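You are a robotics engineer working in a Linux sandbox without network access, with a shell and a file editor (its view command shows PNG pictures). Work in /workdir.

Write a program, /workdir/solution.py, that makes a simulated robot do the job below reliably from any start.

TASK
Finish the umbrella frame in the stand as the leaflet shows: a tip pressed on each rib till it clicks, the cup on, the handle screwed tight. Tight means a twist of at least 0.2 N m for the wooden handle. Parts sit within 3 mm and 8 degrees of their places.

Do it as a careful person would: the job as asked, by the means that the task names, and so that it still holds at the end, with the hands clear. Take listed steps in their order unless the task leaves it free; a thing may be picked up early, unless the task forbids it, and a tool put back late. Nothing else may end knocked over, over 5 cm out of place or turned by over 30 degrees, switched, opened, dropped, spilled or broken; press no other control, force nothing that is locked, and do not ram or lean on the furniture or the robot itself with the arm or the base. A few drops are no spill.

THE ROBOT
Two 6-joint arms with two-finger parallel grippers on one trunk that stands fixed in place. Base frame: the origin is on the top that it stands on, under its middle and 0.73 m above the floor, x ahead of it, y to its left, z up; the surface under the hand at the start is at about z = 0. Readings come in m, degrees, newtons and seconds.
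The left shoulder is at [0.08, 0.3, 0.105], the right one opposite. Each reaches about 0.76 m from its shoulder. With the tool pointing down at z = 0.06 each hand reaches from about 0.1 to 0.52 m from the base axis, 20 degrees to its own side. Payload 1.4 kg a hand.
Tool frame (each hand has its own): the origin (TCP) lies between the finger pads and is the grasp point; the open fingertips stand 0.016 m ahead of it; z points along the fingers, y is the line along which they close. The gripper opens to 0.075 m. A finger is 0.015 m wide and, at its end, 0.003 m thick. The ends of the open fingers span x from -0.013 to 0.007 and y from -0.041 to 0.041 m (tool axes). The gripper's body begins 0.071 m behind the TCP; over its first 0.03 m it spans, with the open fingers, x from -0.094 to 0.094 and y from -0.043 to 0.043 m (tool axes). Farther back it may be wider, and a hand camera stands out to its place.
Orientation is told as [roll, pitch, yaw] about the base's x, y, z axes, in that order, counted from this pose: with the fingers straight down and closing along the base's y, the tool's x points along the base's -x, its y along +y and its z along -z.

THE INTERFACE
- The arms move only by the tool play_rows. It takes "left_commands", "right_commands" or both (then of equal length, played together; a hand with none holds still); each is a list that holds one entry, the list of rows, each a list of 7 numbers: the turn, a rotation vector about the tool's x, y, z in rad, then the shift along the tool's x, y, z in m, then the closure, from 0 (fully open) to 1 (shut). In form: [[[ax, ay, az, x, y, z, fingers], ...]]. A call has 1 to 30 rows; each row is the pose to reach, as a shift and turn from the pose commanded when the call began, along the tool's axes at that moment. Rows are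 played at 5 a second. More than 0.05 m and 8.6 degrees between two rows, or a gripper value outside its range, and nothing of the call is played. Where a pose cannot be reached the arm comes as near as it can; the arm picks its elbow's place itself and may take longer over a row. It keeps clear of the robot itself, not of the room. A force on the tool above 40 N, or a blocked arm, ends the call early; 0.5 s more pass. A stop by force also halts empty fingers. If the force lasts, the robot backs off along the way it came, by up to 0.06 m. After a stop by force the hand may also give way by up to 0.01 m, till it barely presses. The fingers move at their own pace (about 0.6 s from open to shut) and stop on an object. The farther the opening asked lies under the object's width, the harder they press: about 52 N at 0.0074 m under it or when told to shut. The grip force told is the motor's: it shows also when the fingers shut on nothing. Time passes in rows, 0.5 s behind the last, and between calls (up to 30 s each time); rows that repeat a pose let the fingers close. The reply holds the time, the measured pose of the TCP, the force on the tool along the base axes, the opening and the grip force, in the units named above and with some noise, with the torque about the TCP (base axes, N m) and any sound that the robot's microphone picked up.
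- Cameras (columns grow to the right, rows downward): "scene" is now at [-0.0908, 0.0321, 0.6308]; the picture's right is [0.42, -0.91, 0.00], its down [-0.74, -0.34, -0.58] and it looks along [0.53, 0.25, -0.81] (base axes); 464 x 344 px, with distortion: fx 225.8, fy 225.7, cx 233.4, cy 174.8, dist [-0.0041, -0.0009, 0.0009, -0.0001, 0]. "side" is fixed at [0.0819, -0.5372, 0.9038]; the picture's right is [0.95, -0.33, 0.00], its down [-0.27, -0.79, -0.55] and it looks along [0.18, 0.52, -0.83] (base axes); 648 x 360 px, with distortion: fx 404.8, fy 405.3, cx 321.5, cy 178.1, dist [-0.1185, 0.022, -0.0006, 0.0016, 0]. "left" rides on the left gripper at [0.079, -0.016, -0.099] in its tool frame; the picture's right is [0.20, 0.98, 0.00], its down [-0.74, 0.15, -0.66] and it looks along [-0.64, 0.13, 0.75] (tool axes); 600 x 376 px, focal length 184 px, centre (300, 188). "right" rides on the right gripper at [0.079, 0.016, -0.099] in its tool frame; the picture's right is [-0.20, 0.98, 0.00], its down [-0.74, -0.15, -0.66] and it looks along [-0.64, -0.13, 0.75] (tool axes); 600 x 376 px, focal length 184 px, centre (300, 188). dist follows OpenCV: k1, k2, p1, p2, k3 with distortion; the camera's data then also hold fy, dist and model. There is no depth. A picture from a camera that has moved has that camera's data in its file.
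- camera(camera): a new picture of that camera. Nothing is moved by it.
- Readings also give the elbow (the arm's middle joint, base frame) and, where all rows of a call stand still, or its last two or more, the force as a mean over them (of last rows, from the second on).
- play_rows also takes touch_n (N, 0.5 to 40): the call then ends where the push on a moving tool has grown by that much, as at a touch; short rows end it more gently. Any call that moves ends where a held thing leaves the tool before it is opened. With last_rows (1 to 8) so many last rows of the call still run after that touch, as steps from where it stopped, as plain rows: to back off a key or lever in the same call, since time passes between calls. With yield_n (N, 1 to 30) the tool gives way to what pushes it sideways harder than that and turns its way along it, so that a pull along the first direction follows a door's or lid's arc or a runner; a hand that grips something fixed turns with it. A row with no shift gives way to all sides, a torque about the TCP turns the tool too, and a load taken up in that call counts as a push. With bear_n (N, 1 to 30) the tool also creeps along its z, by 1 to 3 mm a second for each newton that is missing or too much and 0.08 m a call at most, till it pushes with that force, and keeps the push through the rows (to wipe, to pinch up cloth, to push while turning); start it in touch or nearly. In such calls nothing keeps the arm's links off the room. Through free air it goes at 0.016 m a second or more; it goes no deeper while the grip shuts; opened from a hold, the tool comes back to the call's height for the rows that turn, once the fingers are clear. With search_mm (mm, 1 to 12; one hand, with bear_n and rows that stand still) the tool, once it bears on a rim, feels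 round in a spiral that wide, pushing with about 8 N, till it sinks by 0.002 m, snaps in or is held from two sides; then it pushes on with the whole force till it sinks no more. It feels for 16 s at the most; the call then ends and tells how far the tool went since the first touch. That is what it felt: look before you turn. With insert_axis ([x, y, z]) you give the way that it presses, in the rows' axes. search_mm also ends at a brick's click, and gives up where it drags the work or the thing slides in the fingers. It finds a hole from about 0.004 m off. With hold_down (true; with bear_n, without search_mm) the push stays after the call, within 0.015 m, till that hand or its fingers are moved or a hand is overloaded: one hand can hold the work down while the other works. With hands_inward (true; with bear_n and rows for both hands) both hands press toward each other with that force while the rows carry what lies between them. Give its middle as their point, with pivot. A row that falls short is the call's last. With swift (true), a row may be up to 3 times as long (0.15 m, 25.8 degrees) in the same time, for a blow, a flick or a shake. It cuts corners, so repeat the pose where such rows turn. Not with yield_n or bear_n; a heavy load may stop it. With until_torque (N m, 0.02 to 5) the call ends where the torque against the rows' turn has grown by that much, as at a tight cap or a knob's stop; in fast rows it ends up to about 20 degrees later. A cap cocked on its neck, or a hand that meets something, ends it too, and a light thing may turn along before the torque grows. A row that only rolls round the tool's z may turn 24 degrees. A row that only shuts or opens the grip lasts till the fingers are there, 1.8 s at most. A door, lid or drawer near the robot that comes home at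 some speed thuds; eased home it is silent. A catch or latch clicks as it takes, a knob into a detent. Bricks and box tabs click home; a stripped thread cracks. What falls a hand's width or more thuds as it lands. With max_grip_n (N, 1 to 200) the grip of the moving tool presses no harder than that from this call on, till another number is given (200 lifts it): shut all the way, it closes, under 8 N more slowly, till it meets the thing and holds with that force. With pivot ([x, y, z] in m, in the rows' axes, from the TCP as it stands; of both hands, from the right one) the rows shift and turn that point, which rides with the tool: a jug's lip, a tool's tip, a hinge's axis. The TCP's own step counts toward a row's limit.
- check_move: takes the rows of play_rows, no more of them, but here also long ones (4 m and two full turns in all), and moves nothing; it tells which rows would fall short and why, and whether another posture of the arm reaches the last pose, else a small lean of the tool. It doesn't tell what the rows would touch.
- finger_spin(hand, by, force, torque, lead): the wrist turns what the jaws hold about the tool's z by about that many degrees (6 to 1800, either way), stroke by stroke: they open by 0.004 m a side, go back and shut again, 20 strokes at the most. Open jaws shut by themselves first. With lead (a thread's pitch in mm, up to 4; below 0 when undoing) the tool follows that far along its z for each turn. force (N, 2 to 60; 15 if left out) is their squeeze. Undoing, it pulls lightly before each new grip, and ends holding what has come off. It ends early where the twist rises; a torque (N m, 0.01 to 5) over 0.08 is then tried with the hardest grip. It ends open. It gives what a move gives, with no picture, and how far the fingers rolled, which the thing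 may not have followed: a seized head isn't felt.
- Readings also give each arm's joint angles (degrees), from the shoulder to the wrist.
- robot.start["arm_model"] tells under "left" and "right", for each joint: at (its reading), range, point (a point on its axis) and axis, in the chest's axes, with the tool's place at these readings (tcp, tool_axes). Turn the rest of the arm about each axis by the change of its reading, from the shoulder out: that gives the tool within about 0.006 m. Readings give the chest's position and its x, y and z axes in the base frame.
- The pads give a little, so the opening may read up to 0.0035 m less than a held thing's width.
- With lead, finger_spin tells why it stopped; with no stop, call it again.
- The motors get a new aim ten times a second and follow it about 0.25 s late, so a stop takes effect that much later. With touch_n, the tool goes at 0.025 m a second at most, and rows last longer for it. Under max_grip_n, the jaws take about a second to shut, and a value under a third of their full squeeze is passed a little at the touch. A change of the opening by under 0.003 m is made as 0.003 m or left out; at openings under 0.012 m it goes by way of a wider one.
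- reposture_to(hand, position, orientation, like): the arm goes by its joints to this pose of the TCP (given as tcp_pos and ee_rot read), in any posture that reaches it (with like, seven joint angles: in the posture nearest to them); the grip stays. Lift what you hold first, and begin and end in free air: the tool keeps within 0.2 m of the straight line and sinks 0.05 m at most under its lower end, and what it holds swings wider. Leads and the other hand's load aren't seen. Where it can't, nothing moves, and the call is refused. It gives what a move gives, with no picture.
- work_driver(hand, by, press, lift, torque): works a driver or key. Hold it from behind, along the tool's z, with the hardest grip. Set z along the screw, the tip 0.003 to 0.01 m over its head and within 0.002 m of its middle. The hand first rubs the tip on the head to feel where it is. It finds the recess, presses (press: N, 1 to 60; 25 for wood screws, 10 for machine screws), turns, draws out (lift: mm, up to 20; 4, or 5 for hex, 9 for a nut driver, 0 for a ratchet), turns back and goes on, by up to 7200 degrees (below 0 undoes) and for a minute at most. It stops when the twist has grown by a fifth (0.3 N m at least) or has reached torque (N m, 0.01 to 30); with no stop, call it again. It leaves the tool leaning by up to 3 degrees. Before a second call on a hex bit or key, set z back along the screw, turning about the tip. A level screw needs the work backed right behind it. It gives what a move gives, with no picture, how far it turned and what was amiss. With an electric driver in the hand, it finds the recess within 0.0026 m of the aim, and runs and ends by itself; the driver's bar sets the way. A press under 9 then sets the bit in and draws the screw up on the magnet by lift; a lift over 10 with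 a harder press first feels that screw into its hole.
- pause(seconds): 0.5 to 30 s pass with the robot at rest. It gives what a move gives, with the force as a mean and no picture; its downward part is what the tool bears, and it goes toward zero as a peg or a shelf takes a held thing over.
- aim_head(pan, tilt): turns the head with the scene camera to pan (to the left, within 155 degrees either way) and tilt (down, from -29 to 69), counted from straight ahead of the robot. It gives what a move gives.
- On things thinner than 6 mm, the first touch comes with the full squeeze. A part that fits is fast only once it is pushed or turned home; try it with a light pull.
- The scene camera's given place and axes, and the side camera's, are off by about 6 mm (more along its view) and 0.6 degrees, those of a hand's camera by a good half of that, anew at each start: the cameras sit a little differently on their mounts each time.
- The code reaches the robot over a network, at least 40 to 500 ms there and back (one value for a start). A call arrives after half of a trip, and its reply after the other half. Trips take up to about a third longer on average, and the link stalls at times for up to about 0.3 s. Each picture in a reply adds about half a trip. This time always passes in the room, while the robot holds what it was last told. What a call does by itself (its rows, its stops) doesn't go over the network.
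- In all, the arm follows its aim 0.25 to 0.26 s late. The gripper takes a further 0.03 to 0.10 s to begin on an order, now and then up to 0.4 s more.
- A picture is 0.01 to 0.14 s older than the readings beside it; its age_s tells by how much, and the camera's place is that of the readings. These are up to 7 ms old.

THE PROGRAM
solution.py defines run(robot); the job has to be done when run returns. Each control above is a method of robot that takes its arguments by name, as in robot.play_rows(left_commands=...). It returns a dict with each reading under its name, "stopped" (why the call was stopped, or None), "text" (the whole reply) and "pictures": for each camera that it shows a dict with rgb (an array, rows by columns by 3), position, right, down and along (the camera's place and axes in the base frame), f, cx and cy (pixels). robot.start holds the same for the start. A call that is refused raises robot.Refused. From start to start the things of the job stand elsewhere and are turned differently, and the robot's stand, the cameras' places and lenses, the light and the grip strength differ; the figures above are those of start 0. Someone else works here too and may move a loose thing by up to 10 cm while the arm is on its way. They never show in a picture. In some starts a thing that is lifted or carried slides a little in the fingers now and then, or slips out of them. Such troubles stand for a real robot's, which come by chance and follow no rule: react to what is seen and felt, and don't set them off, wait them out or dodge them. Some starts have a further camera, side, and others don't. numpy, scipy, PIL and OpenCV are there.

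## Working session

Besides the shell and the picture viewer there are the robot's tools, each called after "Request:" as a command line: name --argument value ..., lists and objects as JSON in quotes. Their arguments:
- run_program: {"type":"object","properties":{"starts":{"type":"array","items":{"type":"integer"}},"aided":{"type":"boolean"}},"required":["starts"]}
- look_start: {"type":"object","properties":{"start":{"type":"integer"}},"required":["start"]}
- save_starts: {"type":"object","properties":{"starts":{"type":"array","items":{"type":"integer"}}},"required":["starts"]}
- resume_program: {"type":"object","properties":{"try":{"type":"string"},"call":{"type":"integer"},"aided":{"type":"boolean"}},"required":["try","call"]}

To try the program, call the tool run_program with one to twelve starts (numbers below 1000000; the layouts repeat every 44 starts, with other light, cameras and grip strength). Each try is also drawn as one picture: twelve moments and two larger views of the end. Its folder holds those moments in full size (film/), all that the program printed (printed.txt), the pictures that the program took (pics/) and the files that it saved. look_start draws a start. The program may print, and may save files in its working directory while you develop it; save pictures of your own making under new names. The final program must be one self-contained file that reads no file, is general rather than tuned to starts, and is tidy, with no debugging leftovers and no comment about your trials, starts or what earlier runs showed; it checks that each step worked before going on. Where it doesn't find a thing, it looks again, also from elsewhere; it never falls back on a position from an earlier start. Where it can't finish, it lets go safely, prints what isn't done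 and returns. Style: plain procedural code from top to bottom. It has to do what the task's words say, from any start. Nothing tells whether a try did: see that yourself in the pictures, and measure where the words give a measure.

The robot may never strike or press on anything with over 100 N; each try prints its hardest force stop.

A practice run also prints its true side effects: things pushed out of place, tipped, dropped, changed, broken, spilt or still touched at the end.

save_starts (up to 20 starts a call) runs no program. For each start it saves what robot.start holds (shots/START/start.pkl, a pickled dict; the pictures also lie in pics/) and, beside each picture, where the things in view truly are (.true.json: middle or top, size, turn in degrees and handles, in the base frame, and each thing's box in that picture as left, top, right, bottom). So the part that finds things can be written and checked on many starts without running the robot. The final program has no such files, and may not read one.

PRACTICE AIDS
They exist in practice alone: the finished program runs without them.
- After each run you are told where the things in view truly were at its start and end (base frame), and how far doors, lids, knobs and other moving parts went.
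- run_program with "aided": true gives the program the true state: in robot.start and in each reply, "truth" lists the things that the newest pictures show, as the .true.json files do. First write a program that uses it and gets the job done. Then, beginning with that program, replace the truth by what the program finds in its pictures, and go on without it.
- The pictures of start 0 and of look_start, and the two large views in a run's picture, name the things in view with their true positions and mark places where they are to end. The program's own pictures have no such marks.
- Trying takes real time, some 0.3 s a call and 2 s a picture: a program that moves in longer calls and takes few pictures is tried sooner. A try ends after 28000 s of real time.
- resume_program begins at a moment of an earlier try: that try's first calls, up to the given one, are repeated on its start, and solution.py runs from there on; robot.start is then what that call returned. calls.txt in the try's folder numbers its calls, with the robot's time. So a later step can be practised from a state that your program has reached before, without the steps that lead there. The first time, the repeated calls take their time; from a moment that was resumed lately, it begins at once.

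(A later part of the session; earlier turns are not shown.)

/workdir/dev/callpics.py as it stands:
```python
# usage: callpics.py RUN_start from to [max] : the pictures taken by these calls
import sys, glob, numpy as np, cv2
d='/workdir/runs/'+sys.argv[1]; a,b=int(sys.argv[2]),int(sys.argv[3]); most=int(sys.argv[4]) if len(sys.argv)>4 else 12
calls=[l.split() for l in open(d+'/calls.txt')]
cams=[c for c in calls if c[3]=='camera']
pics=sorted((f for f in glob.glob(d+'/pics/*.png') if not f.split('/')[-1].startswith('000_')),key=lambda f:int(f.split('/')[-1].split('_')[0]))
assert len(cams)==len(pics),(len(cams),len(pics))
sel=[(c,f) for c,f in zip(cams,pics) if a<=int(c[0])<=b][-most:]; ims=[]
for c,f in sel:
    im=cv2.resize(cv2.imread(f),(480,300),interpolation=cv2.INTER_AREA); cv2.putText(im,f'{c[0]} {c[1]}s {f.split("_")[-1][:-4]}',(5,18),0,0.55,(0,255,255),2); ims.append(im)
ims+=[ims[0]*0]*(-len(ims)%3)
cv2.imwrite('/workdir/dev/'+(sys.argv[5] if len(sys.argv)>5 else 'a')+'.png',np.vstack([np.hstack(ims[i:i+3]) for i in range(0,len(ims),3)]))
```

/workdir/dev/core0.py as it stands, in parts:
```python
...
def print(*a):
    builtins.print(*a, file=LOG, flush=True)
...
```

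View /workdir/dev/inc_a.png

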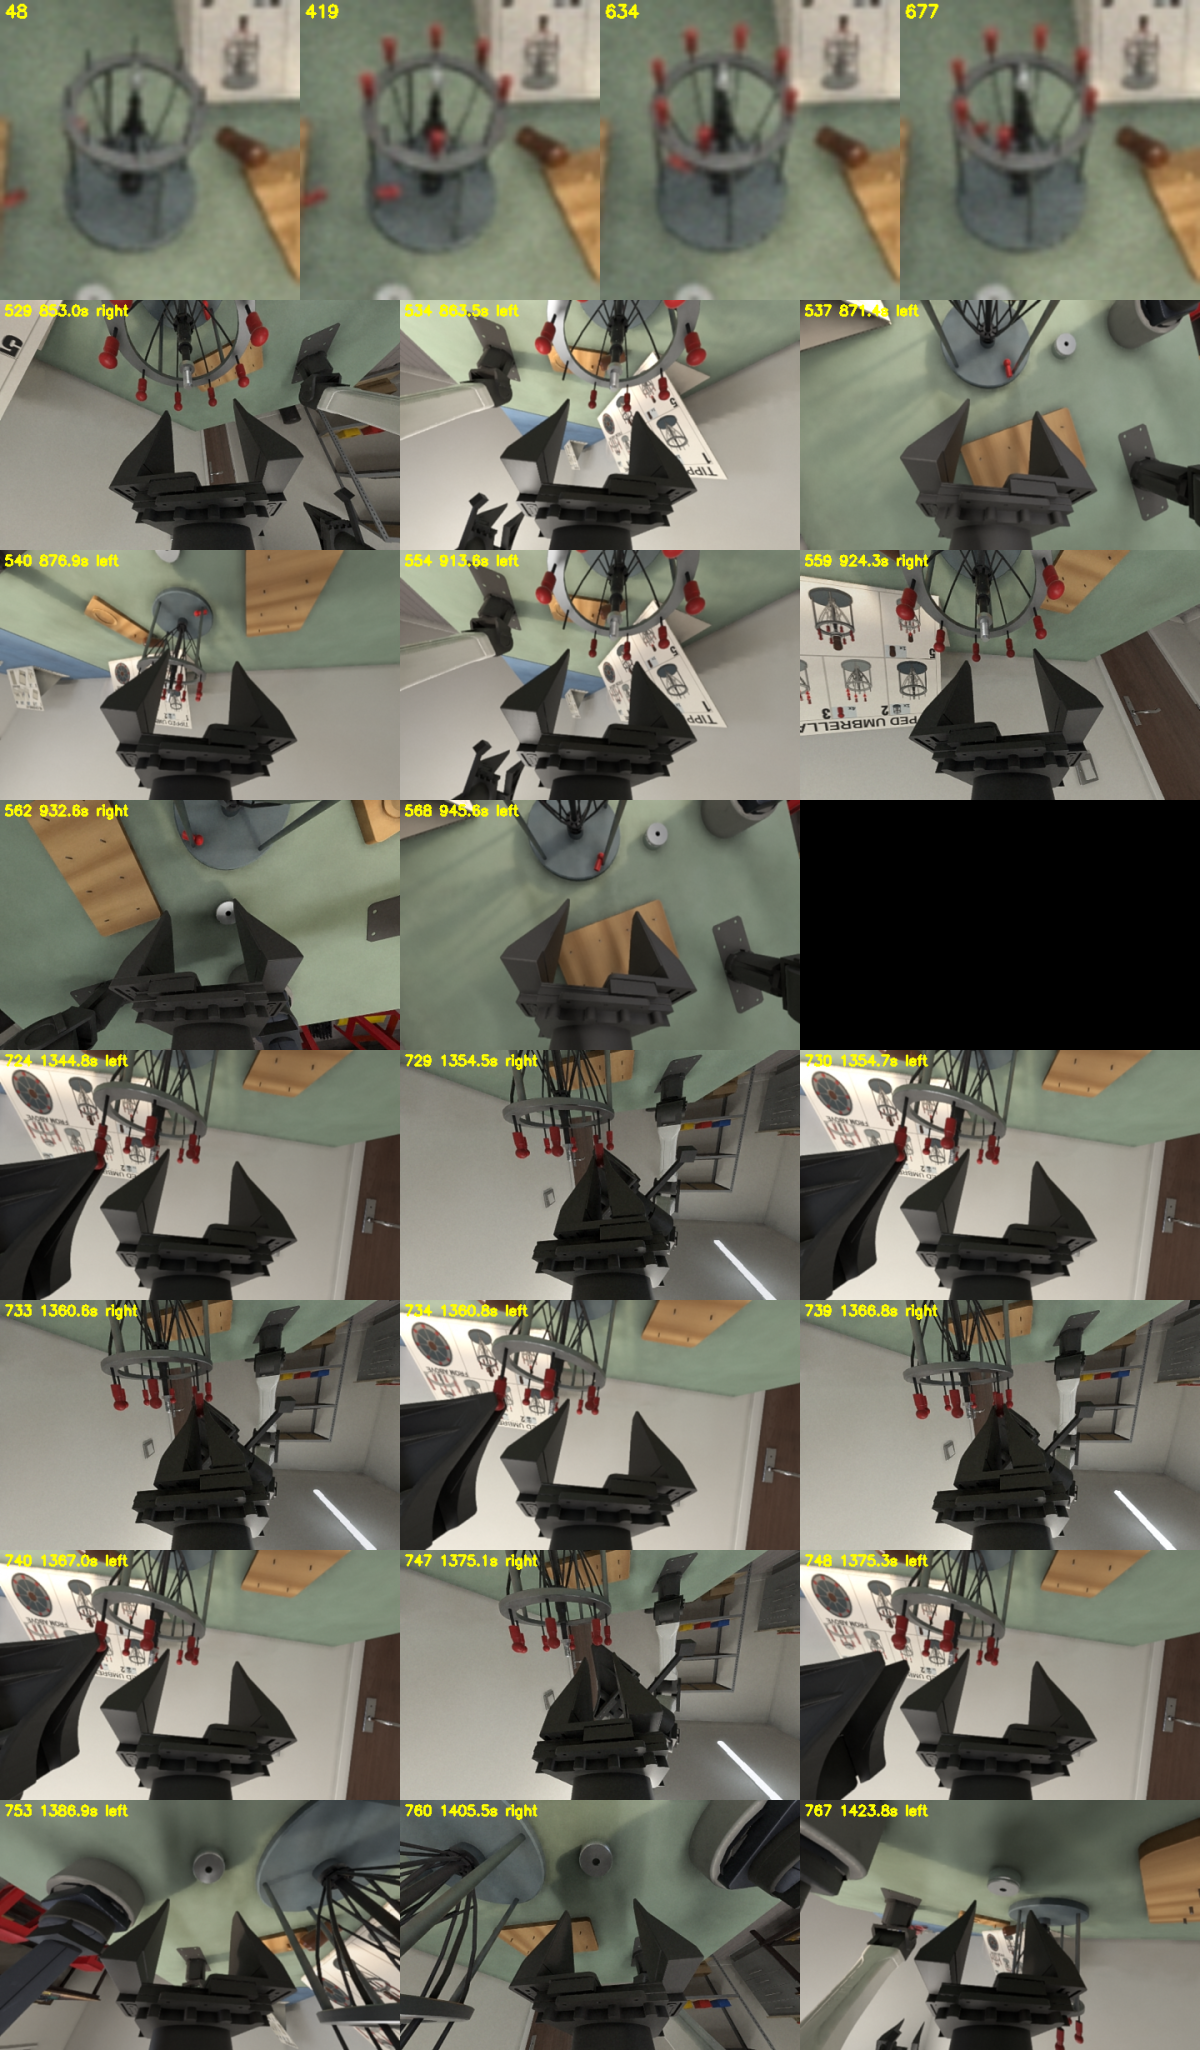

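Request:
run_program --starts '[132,133,134,135,136,137,138,139,140,141,142,143]'

```text
start 132: the program ran to its end; ended at 1318 s after 749 calls; force stops 0; side effects: none; picture: runs/061_start132/film.png
truly, at the start (base frame, m): silver tip cup middle [0.191, -0.096, 0.008], turned 77.0 degrees; red rib tip middle [0.421, 0.145, 0.005], turned -114.0 degrees; red rib tip middle [0.174, 0.17, 0.005], turned -145.0 degrees; red rib tip middle [0.312, 0.25, 0.026], turned -90.0 degrees; red rib tip middle [0.312, 0.19, 0.026], turned -90.0 degrees; red rib tip middle [0.538, 0.03, 0.005], turned -8.0 degrees; red rib tip middle [0.443, 0.071, 0.005], turned -36.0 degrees; wooden handle middle [0.405, 0.025, 0.015], turned 144.0 degrees; tipping leaflet middle [0.517, -0.251, 0.133], turned -85.0 degrees; tip board middle [0.287, 0.22, 0.01], turned -90.0 degrees; handle board middle [0.279, -0.149, 0.012], turned -94.0 degrees; frame stand middle [0.287, 0.02, 0.105], turned -90.0 degrees
truly, at the end (base frame, m): silver tip cup middle [0.287, 0.019, 0.186], turned 29.0 degrees; red rib tip middle [0.245, -0.022, 0.186], turned 90.0 degrees; red rib tip middle [0.329, -0.022, 0.186], turned 154.0 degrees; red rib tip middle [0.329, 0.062, 0.186], turned -141.0 degrees; red rib tip middle [0.245, 0.062, 0.186], turned -33.0 degrees; red rib tip middle [0.287, 0.08, 0.186], turned 146.0 degrees; red rib tip middle [0.347, 0.02, 0.186], turned -138.0 degrees; red rib tip middle [0.287, -0.04, 0.186], turned -111.0 degrees; red rib tip middle [0.227, 0.02, 0.186], turned -161.0 degrees; wooden handle middle [0.287, 0.02, 0.225], turned 142.0 degrees
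Handle tightened; the twist read 0.54 N m.
The frame is finished.

start 133: the program ran to its end; ended at 1987 s after 953 calls; force stops 1, the hardest at 44 N; side effects: none; picture: runs/061_start133/film.png
truly, at the start (base frame, m): silver tip cup middle [0.114, -0.053, 0.008], turned 147.0 degrees; red rib tip middle [0.343, 0.183, 0.017], turned -106.0 degrees; red rib tip middle [0.111, 0.075, 0.005], turned 59.0 degrees; red rib tip middle [0.312, 0.2, 0.026], turned -90.0 degrees; red rib tip middle [0.108, 0.273, 0.005], turned 89.0 degrees; wooden handle middle [0.18, -0.128, 0.015], turned 14.0 degrees; tipping leaflet middle [0.503, -0.289, 0.133], turned -92.0 degrees; handle board middle [0.297, -0.234, 0.012], turned -90.0 degrees; tip board middle [0.287, 0.17, 0.01], turned -90.0 degrees; frame stand middle [0.287, -0.03, 0.105], turned -90.0 degrees
truly, at the end (base frame, m): silver tip cup middle [0.286, -0.029, 0.186], turned 148.0 degrees; red rib tip middle [0.226, -0.027, 0.186], turned 147.0 degrees; red rib tip middle [0.288, 0.031, 0.186], turned 100.0 degrees; red rib tip middle [0.327, -0.073, 0.186], turned -65.0 degrees; red rib tip middle [0.285, -0.089, 0.186], turned -140.0 degrees; red rib tip middle [0.33, 0.012, 0.186], turned -104.0 degrees; red rib tip middle [0.346, -0.031, 0.186], turned -139.0 degrees; red rib tip middle [0.243, -0.07, 0.186], turned 53.0 degrees; red rib tip middle [0.245, 0.015, 0.186], turned 49.0 degrees; wooden handle middle [0.286, -0.029, 0.225], turned 152.0 degrees
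Handle tightened; the twist read 0.49 N m.
The frame is finished.

start 134: the program ran to its end; ended at 1554 s after 796 calls; force stops 0; side effects: none; picture: runs/061_start134/film.png
truly, at the start (base frame, m): silver tip cup middle [0.25, 0.073, 0.008], turned -88.0 degrees; red rib tip middle [0.473, 0.235, 0.012], turned 90.0 degrees; red rib tip middle [0.522, 0.004, 0.005], turned 172.0 degrees; red rib tip middle [0.362, 0.2, 0.026], turned -90.0 degrees; red rib tip middle [0.362, 0.14, 0.026], turned -90.0 degrees; red rib tip middle [0.412, 0.2, 0.026], turned -90.0 degrees; red rib tip middle [0.412, 0.14, 0.026], turned -90.0 degrees; red rib tip middle [0.411, 0.114, 0.017], turned 150.0 degrees; red rib tip middle [0.214, 0.128, 0.005], turned 175.0 degrees; wooden handle middle [0.466, -0.227, 0.024], turned -49.0 degrees; handle board middle [0.383, -0.218, 0.012], turned -101.0 degrees; tip board middle [0.387, 0.17, 0.01], turned -90.0 degrees; tipping leaflet middle [0.618, -0.314, 0.133], turned -89.0 degrees; frame stand middle [0.387, -0.03, 0.105], turned -90.0 degrees
truly, at the end (base frame, m): silver tip cup middle [0.384, -0.033, 0.186], turned -136.0 degrees; red rib tip middle [0.38, -0.092, 0.186], turned -133.0 degrees; red rib tip middle [0.423, -0.078, 0.186], turned 72.0 degrees; red rib tip middle [0.388, 0.027, 0.186], turned -130.0 degrees; red rib tip middle [0.444, -0.037, 0.186], turned -102.0 degrees; red rib tip middle [0.345, 0.013, 0.186], turned -142.0 degrees; red rib tip middle [0.429, 0.007, 0.186], turned -130.0 degrees; red rib tip middle [0.339, -0.072, 0.186], turned -56.0 degrees; red rib tip middle [0.324, -0.028, 0.186], turned 134.0 degrees; wooden handle middle [0.384, -0.032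, 0.225], turned -135.0 degrees
Handle tightened; the twist read 0.50 N m.
The frame is finished.

start 135: the program ran to its end; ended at 2287 s after 1107 calls; force stops 0; side effects: none; picture: runs/061_start135/film.png
truly, at the start (base frame, m): silver tip cup middle [0.272, -0.12, 0.008], turned -99.0 degrees; red rib tip middle [0.433, 0.142, 0.005], turned -36.0 degrees; red rib tip middle [0.233, 0.08, 0.005], turned -54.0 degrees; red rib tip middle [0.362, 0.1, 0.026], turned -90.0 degrees; red rib tip middle [0.362, 0.04, 0.026], turned -90.0 degrees; red rib tip middle [0.412, 0.1, 0.026], turned -90.0 degrees; red rib tip middle [0.412, 0.04, 0.026], turned -90.0 degrees; red rib tip middle [0.376, -0.211, 0.005], turned 130.0 degrees; red rib tip middle [0.556, -0.096, 0.005], turned 157.0 degrees; wooden handle middle [0.456, -0.288, 0.015], turned -50.0 degrees; handle board middle [0.372, -0.333, 0.012], turned -100.0 degrees; frame stand middle [0.387, -0.13, 0.105], turned -90.0 degrees; tipping leaflet middle [0.616, -0.39, 0.133], turned -86.0 degrees; tip board middle [0.387, 0.07, 0.01], turned -90.0 degrees
truly, at the end (base frame, m): silver tip cup middle [0.272, -0.12, 0.008], turned -99.0 degrees; red rib tip middle [0.327, -0.13, 0.186], turned -89.0 degrees; red rib tip middle [0.387, -0.19, 0.186], turned -126.0 degrees; red rib tip middle [0.345, -0.088, 0.186], turned -138.0 degrees; red rib tip middle [0.429, -0.088, 0.186], turned -100.0 degrees; red rib tip middle [0.387, -0.07, 0.186], turned -54.0 degrees; red rib tip middle [0.447, -0.13, 0.186], turned 145.0 degrees; red rib tip middle [0.345, -0.173, 0.186], turned -138.0 degrees; wooden handle middle [0.456, -0.288, 0.015], turned -50.0 degrees
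Not done: 1 of the tips; the cup; the handle; screwing the handle tight.

start 136: the program ran to its end; ended at 1189 s after 740 calls; force stops 0; side effects: none; picture: runs/061_start136/film.png
truly, at the start (base frame, m): silver tip cup middle [0.248, -0.193, 0.008], turned -122.0 degrees; red rib tip middle [0.471, 0.076, 0.005], turned 14.0 degrees; red rib tip middle [0.342, 0.255, 0.005], turned -138.0 degrees; red rib tip middle [0.312, 0.2, 0.026], turned -90.0 degrees; red rib tip middle [0.312, 0.14, 0.026], turned -90.0 degrees; red rib tip middle [0.362, 0.2, 0.026], turned -90.0 degrees; red rib tip middle [0.362, 0.14, 0.026], turned -90.0 degrees; red rib tip middle [0.305, 0.172, 0.017], turned 33.0 degrees; red rib tip middle [0.136, 0.139, 0.005], turned 175.0 degrees; wooden handle middle [0.361, -0.188, 0.027], turned 164.0 degrees; handle board middle [0.339, -0.22, 0.012], turned -105.0 degrees; tipping leaflet middle [0.561, -0.31, 0.133], turned -84.0 degrees; tip board middle [0.337, 0.17, 0.01], turned -90.0 degrees; frame stand middle [0.337, -0.03, 0.105], turned -90.0 degrees
truly, at the end (base frame, m): silver tip cup middle [0.336, -0.031, 0.186], turned -60.0 degrees; red rib tip middle [0.376, -0.075, 0.186], turned 136.0 degrees; red rib tip middle [0.292, -0.072, 0.186], turned -134.0 degrees; red rib tip middle [0.379, 0.01, 0.186], turned -158.0 degrees; red rib tip middle [0.295, 0.013, 0.186], turned -141.0 degrees; red rib tip middle [0.338, 0.029, 0.186], turned -128.0 degrees; red rib tip middle [0.395, -0.033, 0.186], turned -128.0 degrees; red rib tip middle [0.333, -0.091, 0.186], turned 163.0 degrees; red rib tip middle [0.275, -0.029, 0.186], turned 146.0 degrees; wooden handle middle [0.335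, -0.031, 0.225], turned -148.0 degrees
Handle tightened; the twist read 0.47 N m.
The frame is finished.

start 137: the program ran to its end; ended at 1247 s after 716 calls; force stops 0; side effects: none; picture: runs/061_start137/film.png
truly, at the start (base frame, m): silver tip cup middle [0.191, -0.079, 0.008], turned -13.0 degrees; red rib tip middle [0.37, 0.351, 0.005], turned -122.0 degrees; red rib tip middle [0.246, 0.066, 0.005], turned -2.0 degrees; red rib tip middle [0.312, 0.3, 0.026], turned -90.0 degrees; red rib tip middle [0.312, 0.24, 0.026], turned -90.0 degrees; red rib tip middle [0.362, 0.3, 0.026], turned -90.0 degrees; red rib tip middle [0.362, 0.24, 0.026], turned -90.0 degrees; red rib tip middle [0.263, 0.131, 0.005], turned 6.0 degrees; wooden handle middle [0.281, -0.031, 0.015], turned 153.0 degrees; tip board middle [0.337, 0.27, 0.01], turned -90.0 degrees; tipping leaflet middle [0.559, -0.177, 0.133], turned -85.0 degrees; handle board middle [0.351, -0.133, 0.012], turned -91.0 degrees; frame stand middle [0.337, 0.07, 0.105], turned -90.0 degrees
truly, at the end (base frame, m): silver tip cup middle [0.338, 0.07, 0.186], turned -49.0 degrees; red rib tip middle [0.337, 0.13, 0.186], turned -177.0 degrees; red rib tip middle [0.295, 0.112, 0.186], turned 170.0 degrees; red rib tip middle [0.338, 0.01, 0.186], turned -77.0 degrees; red rib tip middle [0.38, 0.028, 0.186], turned -51.0 degrees; red rib tip middle [0.397, 0.071, 0.186], turned -125.0 degrees; red rib tip middle [0.379, 0.113, 0.186], turned -128.0 degrees; red rib tip middle [0.295, 0.028, 0.186], turned -180.0 degrees; red rib tip middle [0.277, 0.07, 0.186], turned 159.0 degrees; wooden handle middle [0.337, 0.07, 0.225], turned -157.0 degrees
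Handle tightened; the twist read 0.47 N m.
The frame is finished.

start 138: the program ran to its end; ended at 1183 s after 654 calls; force stops 0; side effects: none; picture: runs/061_start138/film.png
truly, at the start (base frame, m): silver tip cup middle [0.423, -0.174, 0.008], turned 56.0 degrees; red rib tip middle [0.538, 0.293, 0.005], turned -47.0 degrees; red rib tip middle [0.149, 0.181, 0.005], turned 99.0 degrees; red rib tip middle [0.362, 0.2, 0.026], turned -90.0 degrees; red rib tip middle [0.362, 0.14, 0.026], turned -90.0 degrees; red rib tip middle [0.412, 0.2, 0.026], turned -90.0 degrees; red rib tip middle [0.412, 0.14, 0.026], turned -90.0 degrees; red rib tip middle [0.306, 0.319, 0.005], turned 175.0 degrees; red rib tip middle [0.295, 0.03, 0.005], turned -55.0 degrees; wooden handle middle [0.281, -0.244, 0.015], turned 98.0 degrees; handle board middle [0.394, -0.234, 0.012], turned -93.0 degrees; tip board middle [0.387, 0.17, 0.01], turned -90.0 degrees; tipping leaflet middle [0.606, -0.306, 0.133], turned -90.0 degrees; frame stand middle [0.387, -0.03, 0.105], turned -90.0 degrees
truly, at the end (base frame, m): silver tip cup middle [0.386, -0.03, 0.186], turned 0.0 degrees; red rib tip middle [0.446, -0.033, 0.186], turned 98.0 degrees; red rib tip middle [0.384, -0.091, 0.186], turned 89.0 degrees; red rib tip middle [0.326, -0.029, 0.186], turned -140.0 degrees; red rib tip middle [0.43, 0.01, 0.186], turned -128.0 degrees; red rib tip middle [0.388, 0.029, 0.186], turned -38.0 degrees; red rib tip middle [0.345, 0.013, 0.186], turned -140.0 degrees; red rib tip middle [0.342, -0.072, 0.186], turned 154.0 degrees; red rib tip middle [0.427, -0.074, 0.186], turned -99.0 degrees; wooden handle middle [0.386, -0.031, 0.225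], turned -161.0 degrees
Handle tightened; the twist read 0.50 N m.
The frame is finished.

start 139: the program ran to its end; ended at 1305 s after 701 calls; force stops 0; side effects: none; picture: runs/061_start139/film.png
truly, at the start (base frame, m): silver tip cup middle [0.279, -0.084, 0.008], turned 161.0 degrees; red rib tip middle [0.272, 0.169, 0.005], turned -19.0 degrees; red rib tip middle [0.539, 0.111, 0.005], turned -11.0 degrees; red rib tip middle [0.362, 0.35, 0.026], turned -90.0 degrees; red rib tip middle [0.362, 0.29, 0.026], turned -90.0 degrees; red rib tip middle [0.412, 0.35, 0.026], turned -90.0 degrees; red rib tip middle [0.412, 0.29, 0.026], turned -90.0 degrees; red rib tip middle [0.427, 0.22, 0.005], turned -165.0 degrees; red rib tip middle [0.219, 0.112, 0.005], turned 155.0 degrees; wooden handle middle [0.245, 0.203, 0.015], turned 98.0 degrees; tip board middle [0.387, 0.32, 0.01], turned -90.0 degrees; frame stand middle [0.387, 0.12, 0.105], turned -90.0 degrees; tipping leaflet middle [0.602, -0.153, 0.133], turned -91.0 degrees; handle board middle [0.388, -0.061, 0.012], turned -90.0 degrees
truly, at the end (base frame, m): silver tip cup middle [0.386, 0.121, 0.186], turned 123.0 degrees; red rib tip middle [0.384, 0.061, 0.186], turned 79.0 degrees; red rib tip middle [0.326, 0.123, 0.186], turned -8.0 degrees; red rib tip middle [0.344, 0.165, 0.186], turned -116.0 degrees; red rib tip middle [0.429, 0.163, 0.186], turned -116.0 degrees; red rib tip middle [0.387, 0.181, 0.186], turned -56.0 degrees; red rib tip middle [0.446, 0.12, 0.186], turned -116.0 degrees; red rib tip middle [0.342, 0.08, 0.186], turned 161.0 degrees; red rib tip middle [0.427, 0.078, 0.186], turned -116.0 degrees; wooden handle middle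 [0.386, 0.121, 0.225], turned 140.0 degrees
Handle tightened; the twist read 0.52 N m.
The frame is finished.

start 140: the program ran to its end; ended at 927 s after 575 calls; force stops 0; side effects: none; picture: runs/061_start140/film.png
truly, at the start (base frame, m): silver tip cup middle [0.512, 0.139, 0.008], turned -177.0 degrees; red rib tip middle [0.594, 0.127, 0.005], turned -124.0 degrees; red rib tip middle [0.231, 0.058, 0.005], turned -113.0 degrees; red rib tip middle [0.362, 0.35, 0.026], turned -90.0 degrees; red rib tip middle [0.362, 0.29, 0.026], turned -90.0 degrees; red rib tip middle [0.412, 0.35, 0.026], turned -90.0 degrees; red rib tip middle [0.412, 0.29, 0.026], turned -90.0 degrees; red rib tip middle [0.471, 0.171, 0.005], turned -149.0 degrees; red rib tip middle [0.544, 0.149, 0.005], turned -113.0 degrees; wooden handle middle [0.237, -0.088, 0.015], turned -123.0 degrees; tip board middle [0.387, 0.32, 0.01], turned -90.0 degrees; frame stand middle [0.387, 0.12, 0.105], turned -90.0 degrees; handle board middle [0.398, -0.076, 0.012], turned -88.0 degrees; tipping leaflet middle [0.616, -0.155, 0.133], turned -86.0 degrees
truly, at the end (base frame, m): silver tip cup middle [0.512, 0.139, 0.008], turned -177.0 degrees; red rib tip middle [0.347, 0.078, 0.186], turned 153.0 degrees; red rib tip middle [0.39, 0.062, 0.186], turned -132.0 degrees; red rib tip middle [0.432, 0.08, 0.186], turned -113.0 degrees; red rib tip middle [0.345, 0.163, 0.186], turned -114.0 degrees; red rib tip middle [0.43, 0.165, 0.186], turned -26.0 degrees; red rib tip middle [0.449, 0.123, 0.186], turned -112.0 degrees; red rib tip middle [0.387, 0.182, 0.186], turned 165.0 degrees; wooden handle middle [0.237, -0.088, 0.015], turned -123.0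 degrees
Not done: 1 of the tips; the cup; the handle; screwing the handle tight.

start 141: the program ran to its end; ended at 1371 s after 909 calls; force stops 0; side effects: none; picture: runs/061_start141/film.png
truly, at the start (base frame, m): silver tip cup middle [0.29, -0.254, 0.016], turned -101.0 degrees; red rib tip middle [0.439, 0.077, 0.005], turned 104.0 degrees; red rib tip middle [0.362, 0.2, 0.026], turned -90.0 degrees; red rib tip middle [0.362, 0.14, 0.026], turned -90.0 degrees; red rib tip middle [0.397, 0.151, 0.017], turned 93.0 degrees; red rib tip middle [0.399, 0.244, 0.005], turned 3.0 degrees; wooden handle middle [0.202, -0.196, 0.015], turned 139.0 degrees; tipping leaflet middle [0.563, -0.275, 0.133], turned -94.0 degrees; handle board middle [0.326, -0.2, 0.012], turned -83.0 degrees; tip board middle [0.337, 0.17, 0.01], turned -90.0 degrees; frame stand middle [0.337, -0.03, 0.105], turned -90.0 degrees
truly, at the end (base frame, m): silver tip cup middle [0.336, -0.031, 0.186], turned 7.0 degrees; red rib tip middle [0.377, -0.075, 0.186], turned 23.0 degrees; red rib tip middle [0.276, -0.029, 0.186], turned 130.0 degrees; red rib tip middle [0.396, -0.033, 0.186], turned -116.0 degrees; red rib tip middle [0.294, 0.013, 0.186], turned -20.0 degrees; red rib tip middle [0.337, 0.029, 0.186], turned -127.0 degrees; red rib tip middle [0.379, 0.01, 0.186], turned -127.0 degrees; red rib tip middle [0.334, -0.091, 0.186], turned 156.0 degrees; red rib tip middle [0.292, -0.072, 0.186], turned -63.0 degrees; wooden handle middle [0.336, -0.031, 0.225], turned 159.0 degrees
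Handle tightened; the twist read 0.46 N m.
The frame is finished.

start 142: the program ran to its end; ended at 2301 s after 1310 calls; force stops 0; side effects: none; picture: runs/061_start142/film.png
truly, at the start (base frame, m): silver tip cup middle [0.31, -0.203, 0.008], turned -36.0 degrees; red rib tip middle [0.561, 0.223, 0.005], turned -83.0 degrees; red rib tip middle [0.353, 0.193, 0.005], turned 150.0 degrees; red rib tip middle [0.362, 0.3, 0.026], turned -90.0 degrees; red rib tip middle [0.362, 0.24, 0.026], turned -90.0 degrees; red rib tip middle [0.412, 0.3, 0.026], turned -90.0 degrees; red rib tip middle [0.412, 0.24, 0.026], turned -90.0 degrees; red rib tip middle [0.175, 0.215, 0.005], turned -8.0 degrees; red rib tip middle [0.555, 0.038, 0.005], turned -18.0 degrees; wooden handle middle [0.258, 0.184, 0.015], turned 83.0 degrees; tip board middle [0.387, 0.27, 0.01], turned -90.0 degrees; tipping leaflet middle [0.617, -0.208, 0.133], turned -90.0 degrees; handle board middle [0.391, -0.094, 0.012], turned -84.0 degrees; frame stand middle [0.387, 0.07, 0.105], turned -90.0 degrees
truly, at the end (base frame, m): silver tip cup middle [0.387, 0.07, 0.186], turned 3.0 degrees; red rib tip middle [0.429, 0.113, 0.186], turned 164.0 degrees; red rib tip middle [0.387, 0.13, 0.186], turned 144.0 degrees; red rib tip middle [0.429, 0.028, 0.186], turned -126.0 degrees; red rib tip middle [0.345, 0.028, 0.186], turned -125.0 degrees; red rib tip middle [0.387, 0.01, 0.186], turned -126.0 degrees; red rib tip middle [0.447, 0.07, 0.186], turned -114.0 degrees; red rib tip middle [0.327, 0.07, 0.186], turned -137.0 degrees; red rib tip middle [0.345, 0.113, 0.186], turned -42.0 degrees; wooden handle middle [0.387, 0.07, 0.225], turned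 119.0 degrees
Handle tightened; the twist read 0.49 N m.
The frame is finished.

start 143: the program ran to its end; ended at 1322 s after 763 calls; force stops 0; side effects: none; picture: runs/061_start143/film.png
truly, at the start (base frame, m): silver tip cup middle [0.253, -0.214, 0.008], turned -49.0 degrees; red rib tip middle [0.359, 0.263, 0.005], turned -149.0 degrees; red rib tip middle [0.246, -0.11, 0.005], turned 162.0 degrees; red rib tip middle [0.362, 0.2, 0.026], turned -90.0 degrees; red rib tip middle [0.362, 0.14, 0.026], turned -90.0 degrees; red rib tip middle [0.412, 0.2, 0.026], turned -90.0 degrees; red rib tip middle [0.412, 0.14, 0.026], turned -90.0 degrees; red rib tip middle [0.529, -0.008, 0.005], turned 172.0 degrees; red rib tip middle [0.517, 0.045, 0.005], turned 50.0 degrees; wooden handle middle [0.279, -0.041, 0.015], turned 98.0 degrees; handle board middle [0.376, -0.21, 0.012], turned -85.0 degrees; tip board middle [0.387, 0.17, 0.01], turned -90.0 degrees; tipping leaflet middle [0.602, -0.277, 0.133], turned -86.0 degrees; frame stand middle [0.387, -0.03, 0.105], turned -90.0 degrees
truly, at the end (base frame, m): silver tip cup middle [0.384, -0.032, 0.186], turned -89.0 degrees; red rib tip middle [0.325, -0.03, 0.186], turned 119.0 degrees; red rib tip middle [0.344, 0.012, 0.186], turned 111.0 degrees; red rib tip middle [0.387, 0.028, 0.186], turned -128.0 degrees; red rib tip middle [0.425, -0.076, 0.186], turned -86.0 degrees; red rib tip middle [0.429, 0.009, 0.186], turned -38.0 degrees; red rib tip middle [0.445, -0.034, 0.186], turned -71.0 degrees; red rib tip middle [0.382, -0.092, 0.186], turned 179.0 degrees; wooden handle middle [0.385, -0.032, 0.225], turned 104.0 degrees
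Handle tightened; the twist read 0.51 N m.
The frame is finished.
```

```bash
cd /workdir; for s in 133 135 140 142; do echo "$s: $(grep aim_head runs/061_start$s/calls.txt | cut -c1-10 | tr '\n' ' ')"; done; python3 dev/callpics.py 061_start140 470 575 24 a;  python3 - <<'P'
for s,a in ((140,440),(135,560)):
    calls=[l.split() for l in open(f'/workdir/runs/061_start{s}/calls.txt')]
    print(s,' '.join(c[0]+{'camera':'C','check_move':'k'}.get(c[3],c[3][0]) for c in calls[a:a+260]))
P
```

```text
133: 9 14.4 s a 47 61.6 s  503 934.3  574 1134.7 682 1354.4 
135: 9 14.4 s a 41 56.1 s  222 391.9  455 839.8  475 886.8  564 1064.0 619 1182.6 676 1300.1 725 1461.7 767 1551.8 810 1641.1 867 1776.3 923 1895.4 963 1978.4 1006 2073. 1055 2172. 
140: 9 13.0 s a 44 51.0 s  464 717.1  480 742.6  529 846.9  
142: 9 15.5 s a 47 70.8 s  651 1226.0 
140 441p 442p 443k 444p 445p 446C 447k 448p 449C 450k 451p 452C 453k 454p 455C 456k 457p 458C 459k 460p 461C 462k 463p 464a 465C 466k 467p 468C 469k 470p 471C 472k 473p 474C 475k 476p 477C 478k 479p 480a 481C 482k 483p 484C 485k 486p 487C 488k 489p 490C 491k 492p 493C 494k 495p 496C 497k 498p 499C 500k 501p 502C 503k 504p 505k 506p 507C 508k 509p 510k 511p 512C 513k 514p 515C 516k 517p 518C 519k 520p 521C 522k 523p 524C 525k 526p 527k 528p 529a 530C 531k 532p 533C 534k 535p 536C 537k 538p 539C 540k 541p 542C 543k 544p 545C 546k 547p 548C 549k 550p 551C 552k 553p 554C 555k 556p 557k 558p 559C 560k 561p 562C 563k 564p 565C 566k 567p 568C 569k 570p 571C 572k 573p 574k 575p
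135 561C 562k 563p 564a 565C 566k 567p 568C 569k 570p 571C 572k 573p 574C 575k 576p 577r 578k 579p 580C 581k 582p 583C 584k 585p 586k 587p 588p 589C 590k 591p 592p 593C 594k 595p 596C 597k 598p 599k 600p 601p 602C 603k 604p 605C 606k 607p 608C 609k 610p 611C 612k 613p 614C 615k 616p 617k 618p 619a 620C 621k 622p 623C 624k 625p 626C 627k 628p 629C 630k 631p 632k 633p 634C 635k 636p 637C 638k 639p 640C 641k 642p 643p 644k 645p 646C 647k 648p 649C 650k 651p 652C 653k 654p 655C 656k 657p 658C 659k 660p 661C 662k 663p 664C 665k 666p 667C 668k 669p 670C 671k 672p 673C 674k 675p 676a 677C 678k 679p 680C 681k 682p 683C 684k 685p 686C 687k 688p 689k 690p 691C 692k 693p 694C 695k 696p 697k 698p 699p 700C 701k 702p 703p 704C 705k 706p 707C 708k 709p 710k 711p 712p 713C 714k 715p 716C 717k 718p 719C 720k 721p 722C 723k 724p 725a 726C 727k 728p 729C 730k 731p 732C 733k 734p 735C 736k 737p 738k 739p 740C 741k 742p 743C 744k 745p 746C 747k 748p 749p 750p 751k 752p 753C 754k 755p 756C 757k 758p 759C 760k 761p 762k 763p 764C 765k 766p 767a 768C 769k 770p 771C 772k 773p 774C 775k 776p 777C 778k 779p 780k 781p 782C 783k 784p 785C 786k 787p 788C 789k 790p 791p 792k 793p 794C 795k 796p 797k 798p 799C 800k 801p 802C 803k 804p 805k 806p 807C 808k 809p 810a 811C 812k 813p 814C 815k 816p 817C 818k 819p 820C
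```

View /workdir/dev/a.png

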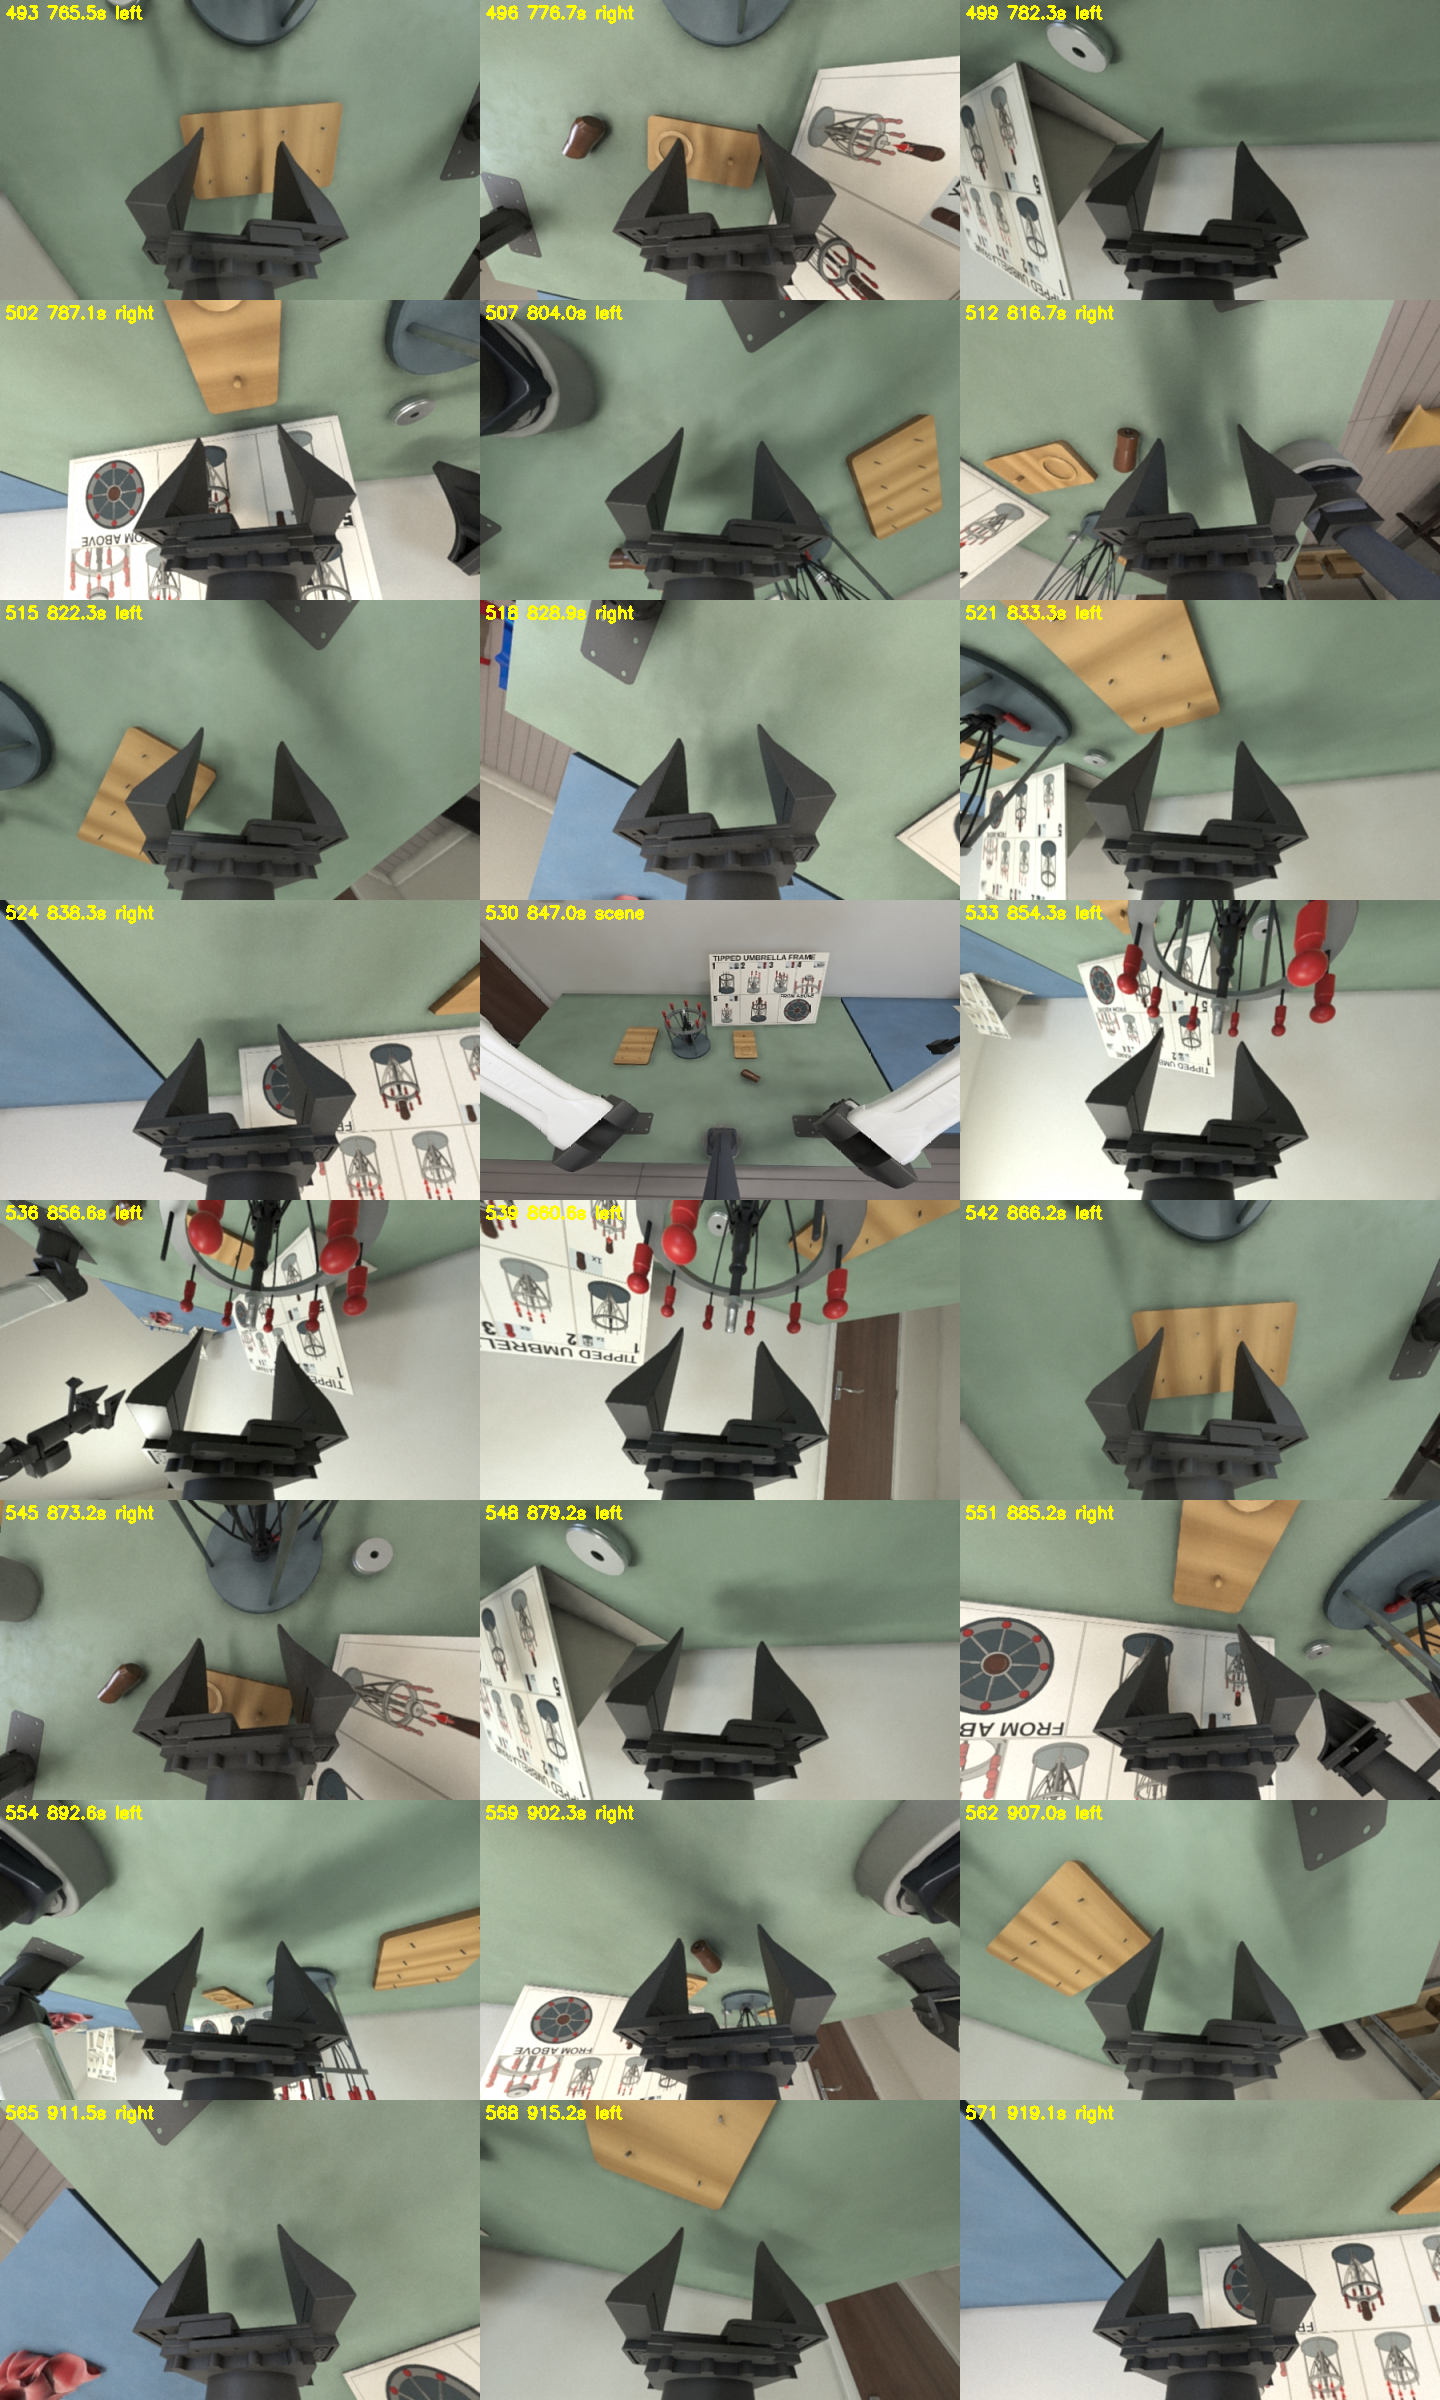

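```bash
cd /workdir; python3 dev/callpics.py 061_start135 410 500 24 a; python3 dev/callpics.py 061_start135 600 700 18 b; python3 dev/callpics.py 061_start140 425 482 15 c; python3 - <<'P'
import cv2
for n in 'abc':
    im=cv2.imread(f'/workdir/dev/{n}.png'); cv2.imwrite(f'/workdir/dev/{n}.png',cv2.resize(im,None,fx=0.8,fy=0.8,interpolation=cv2.INTER_AREA))
P
```

```text
(no output)
```

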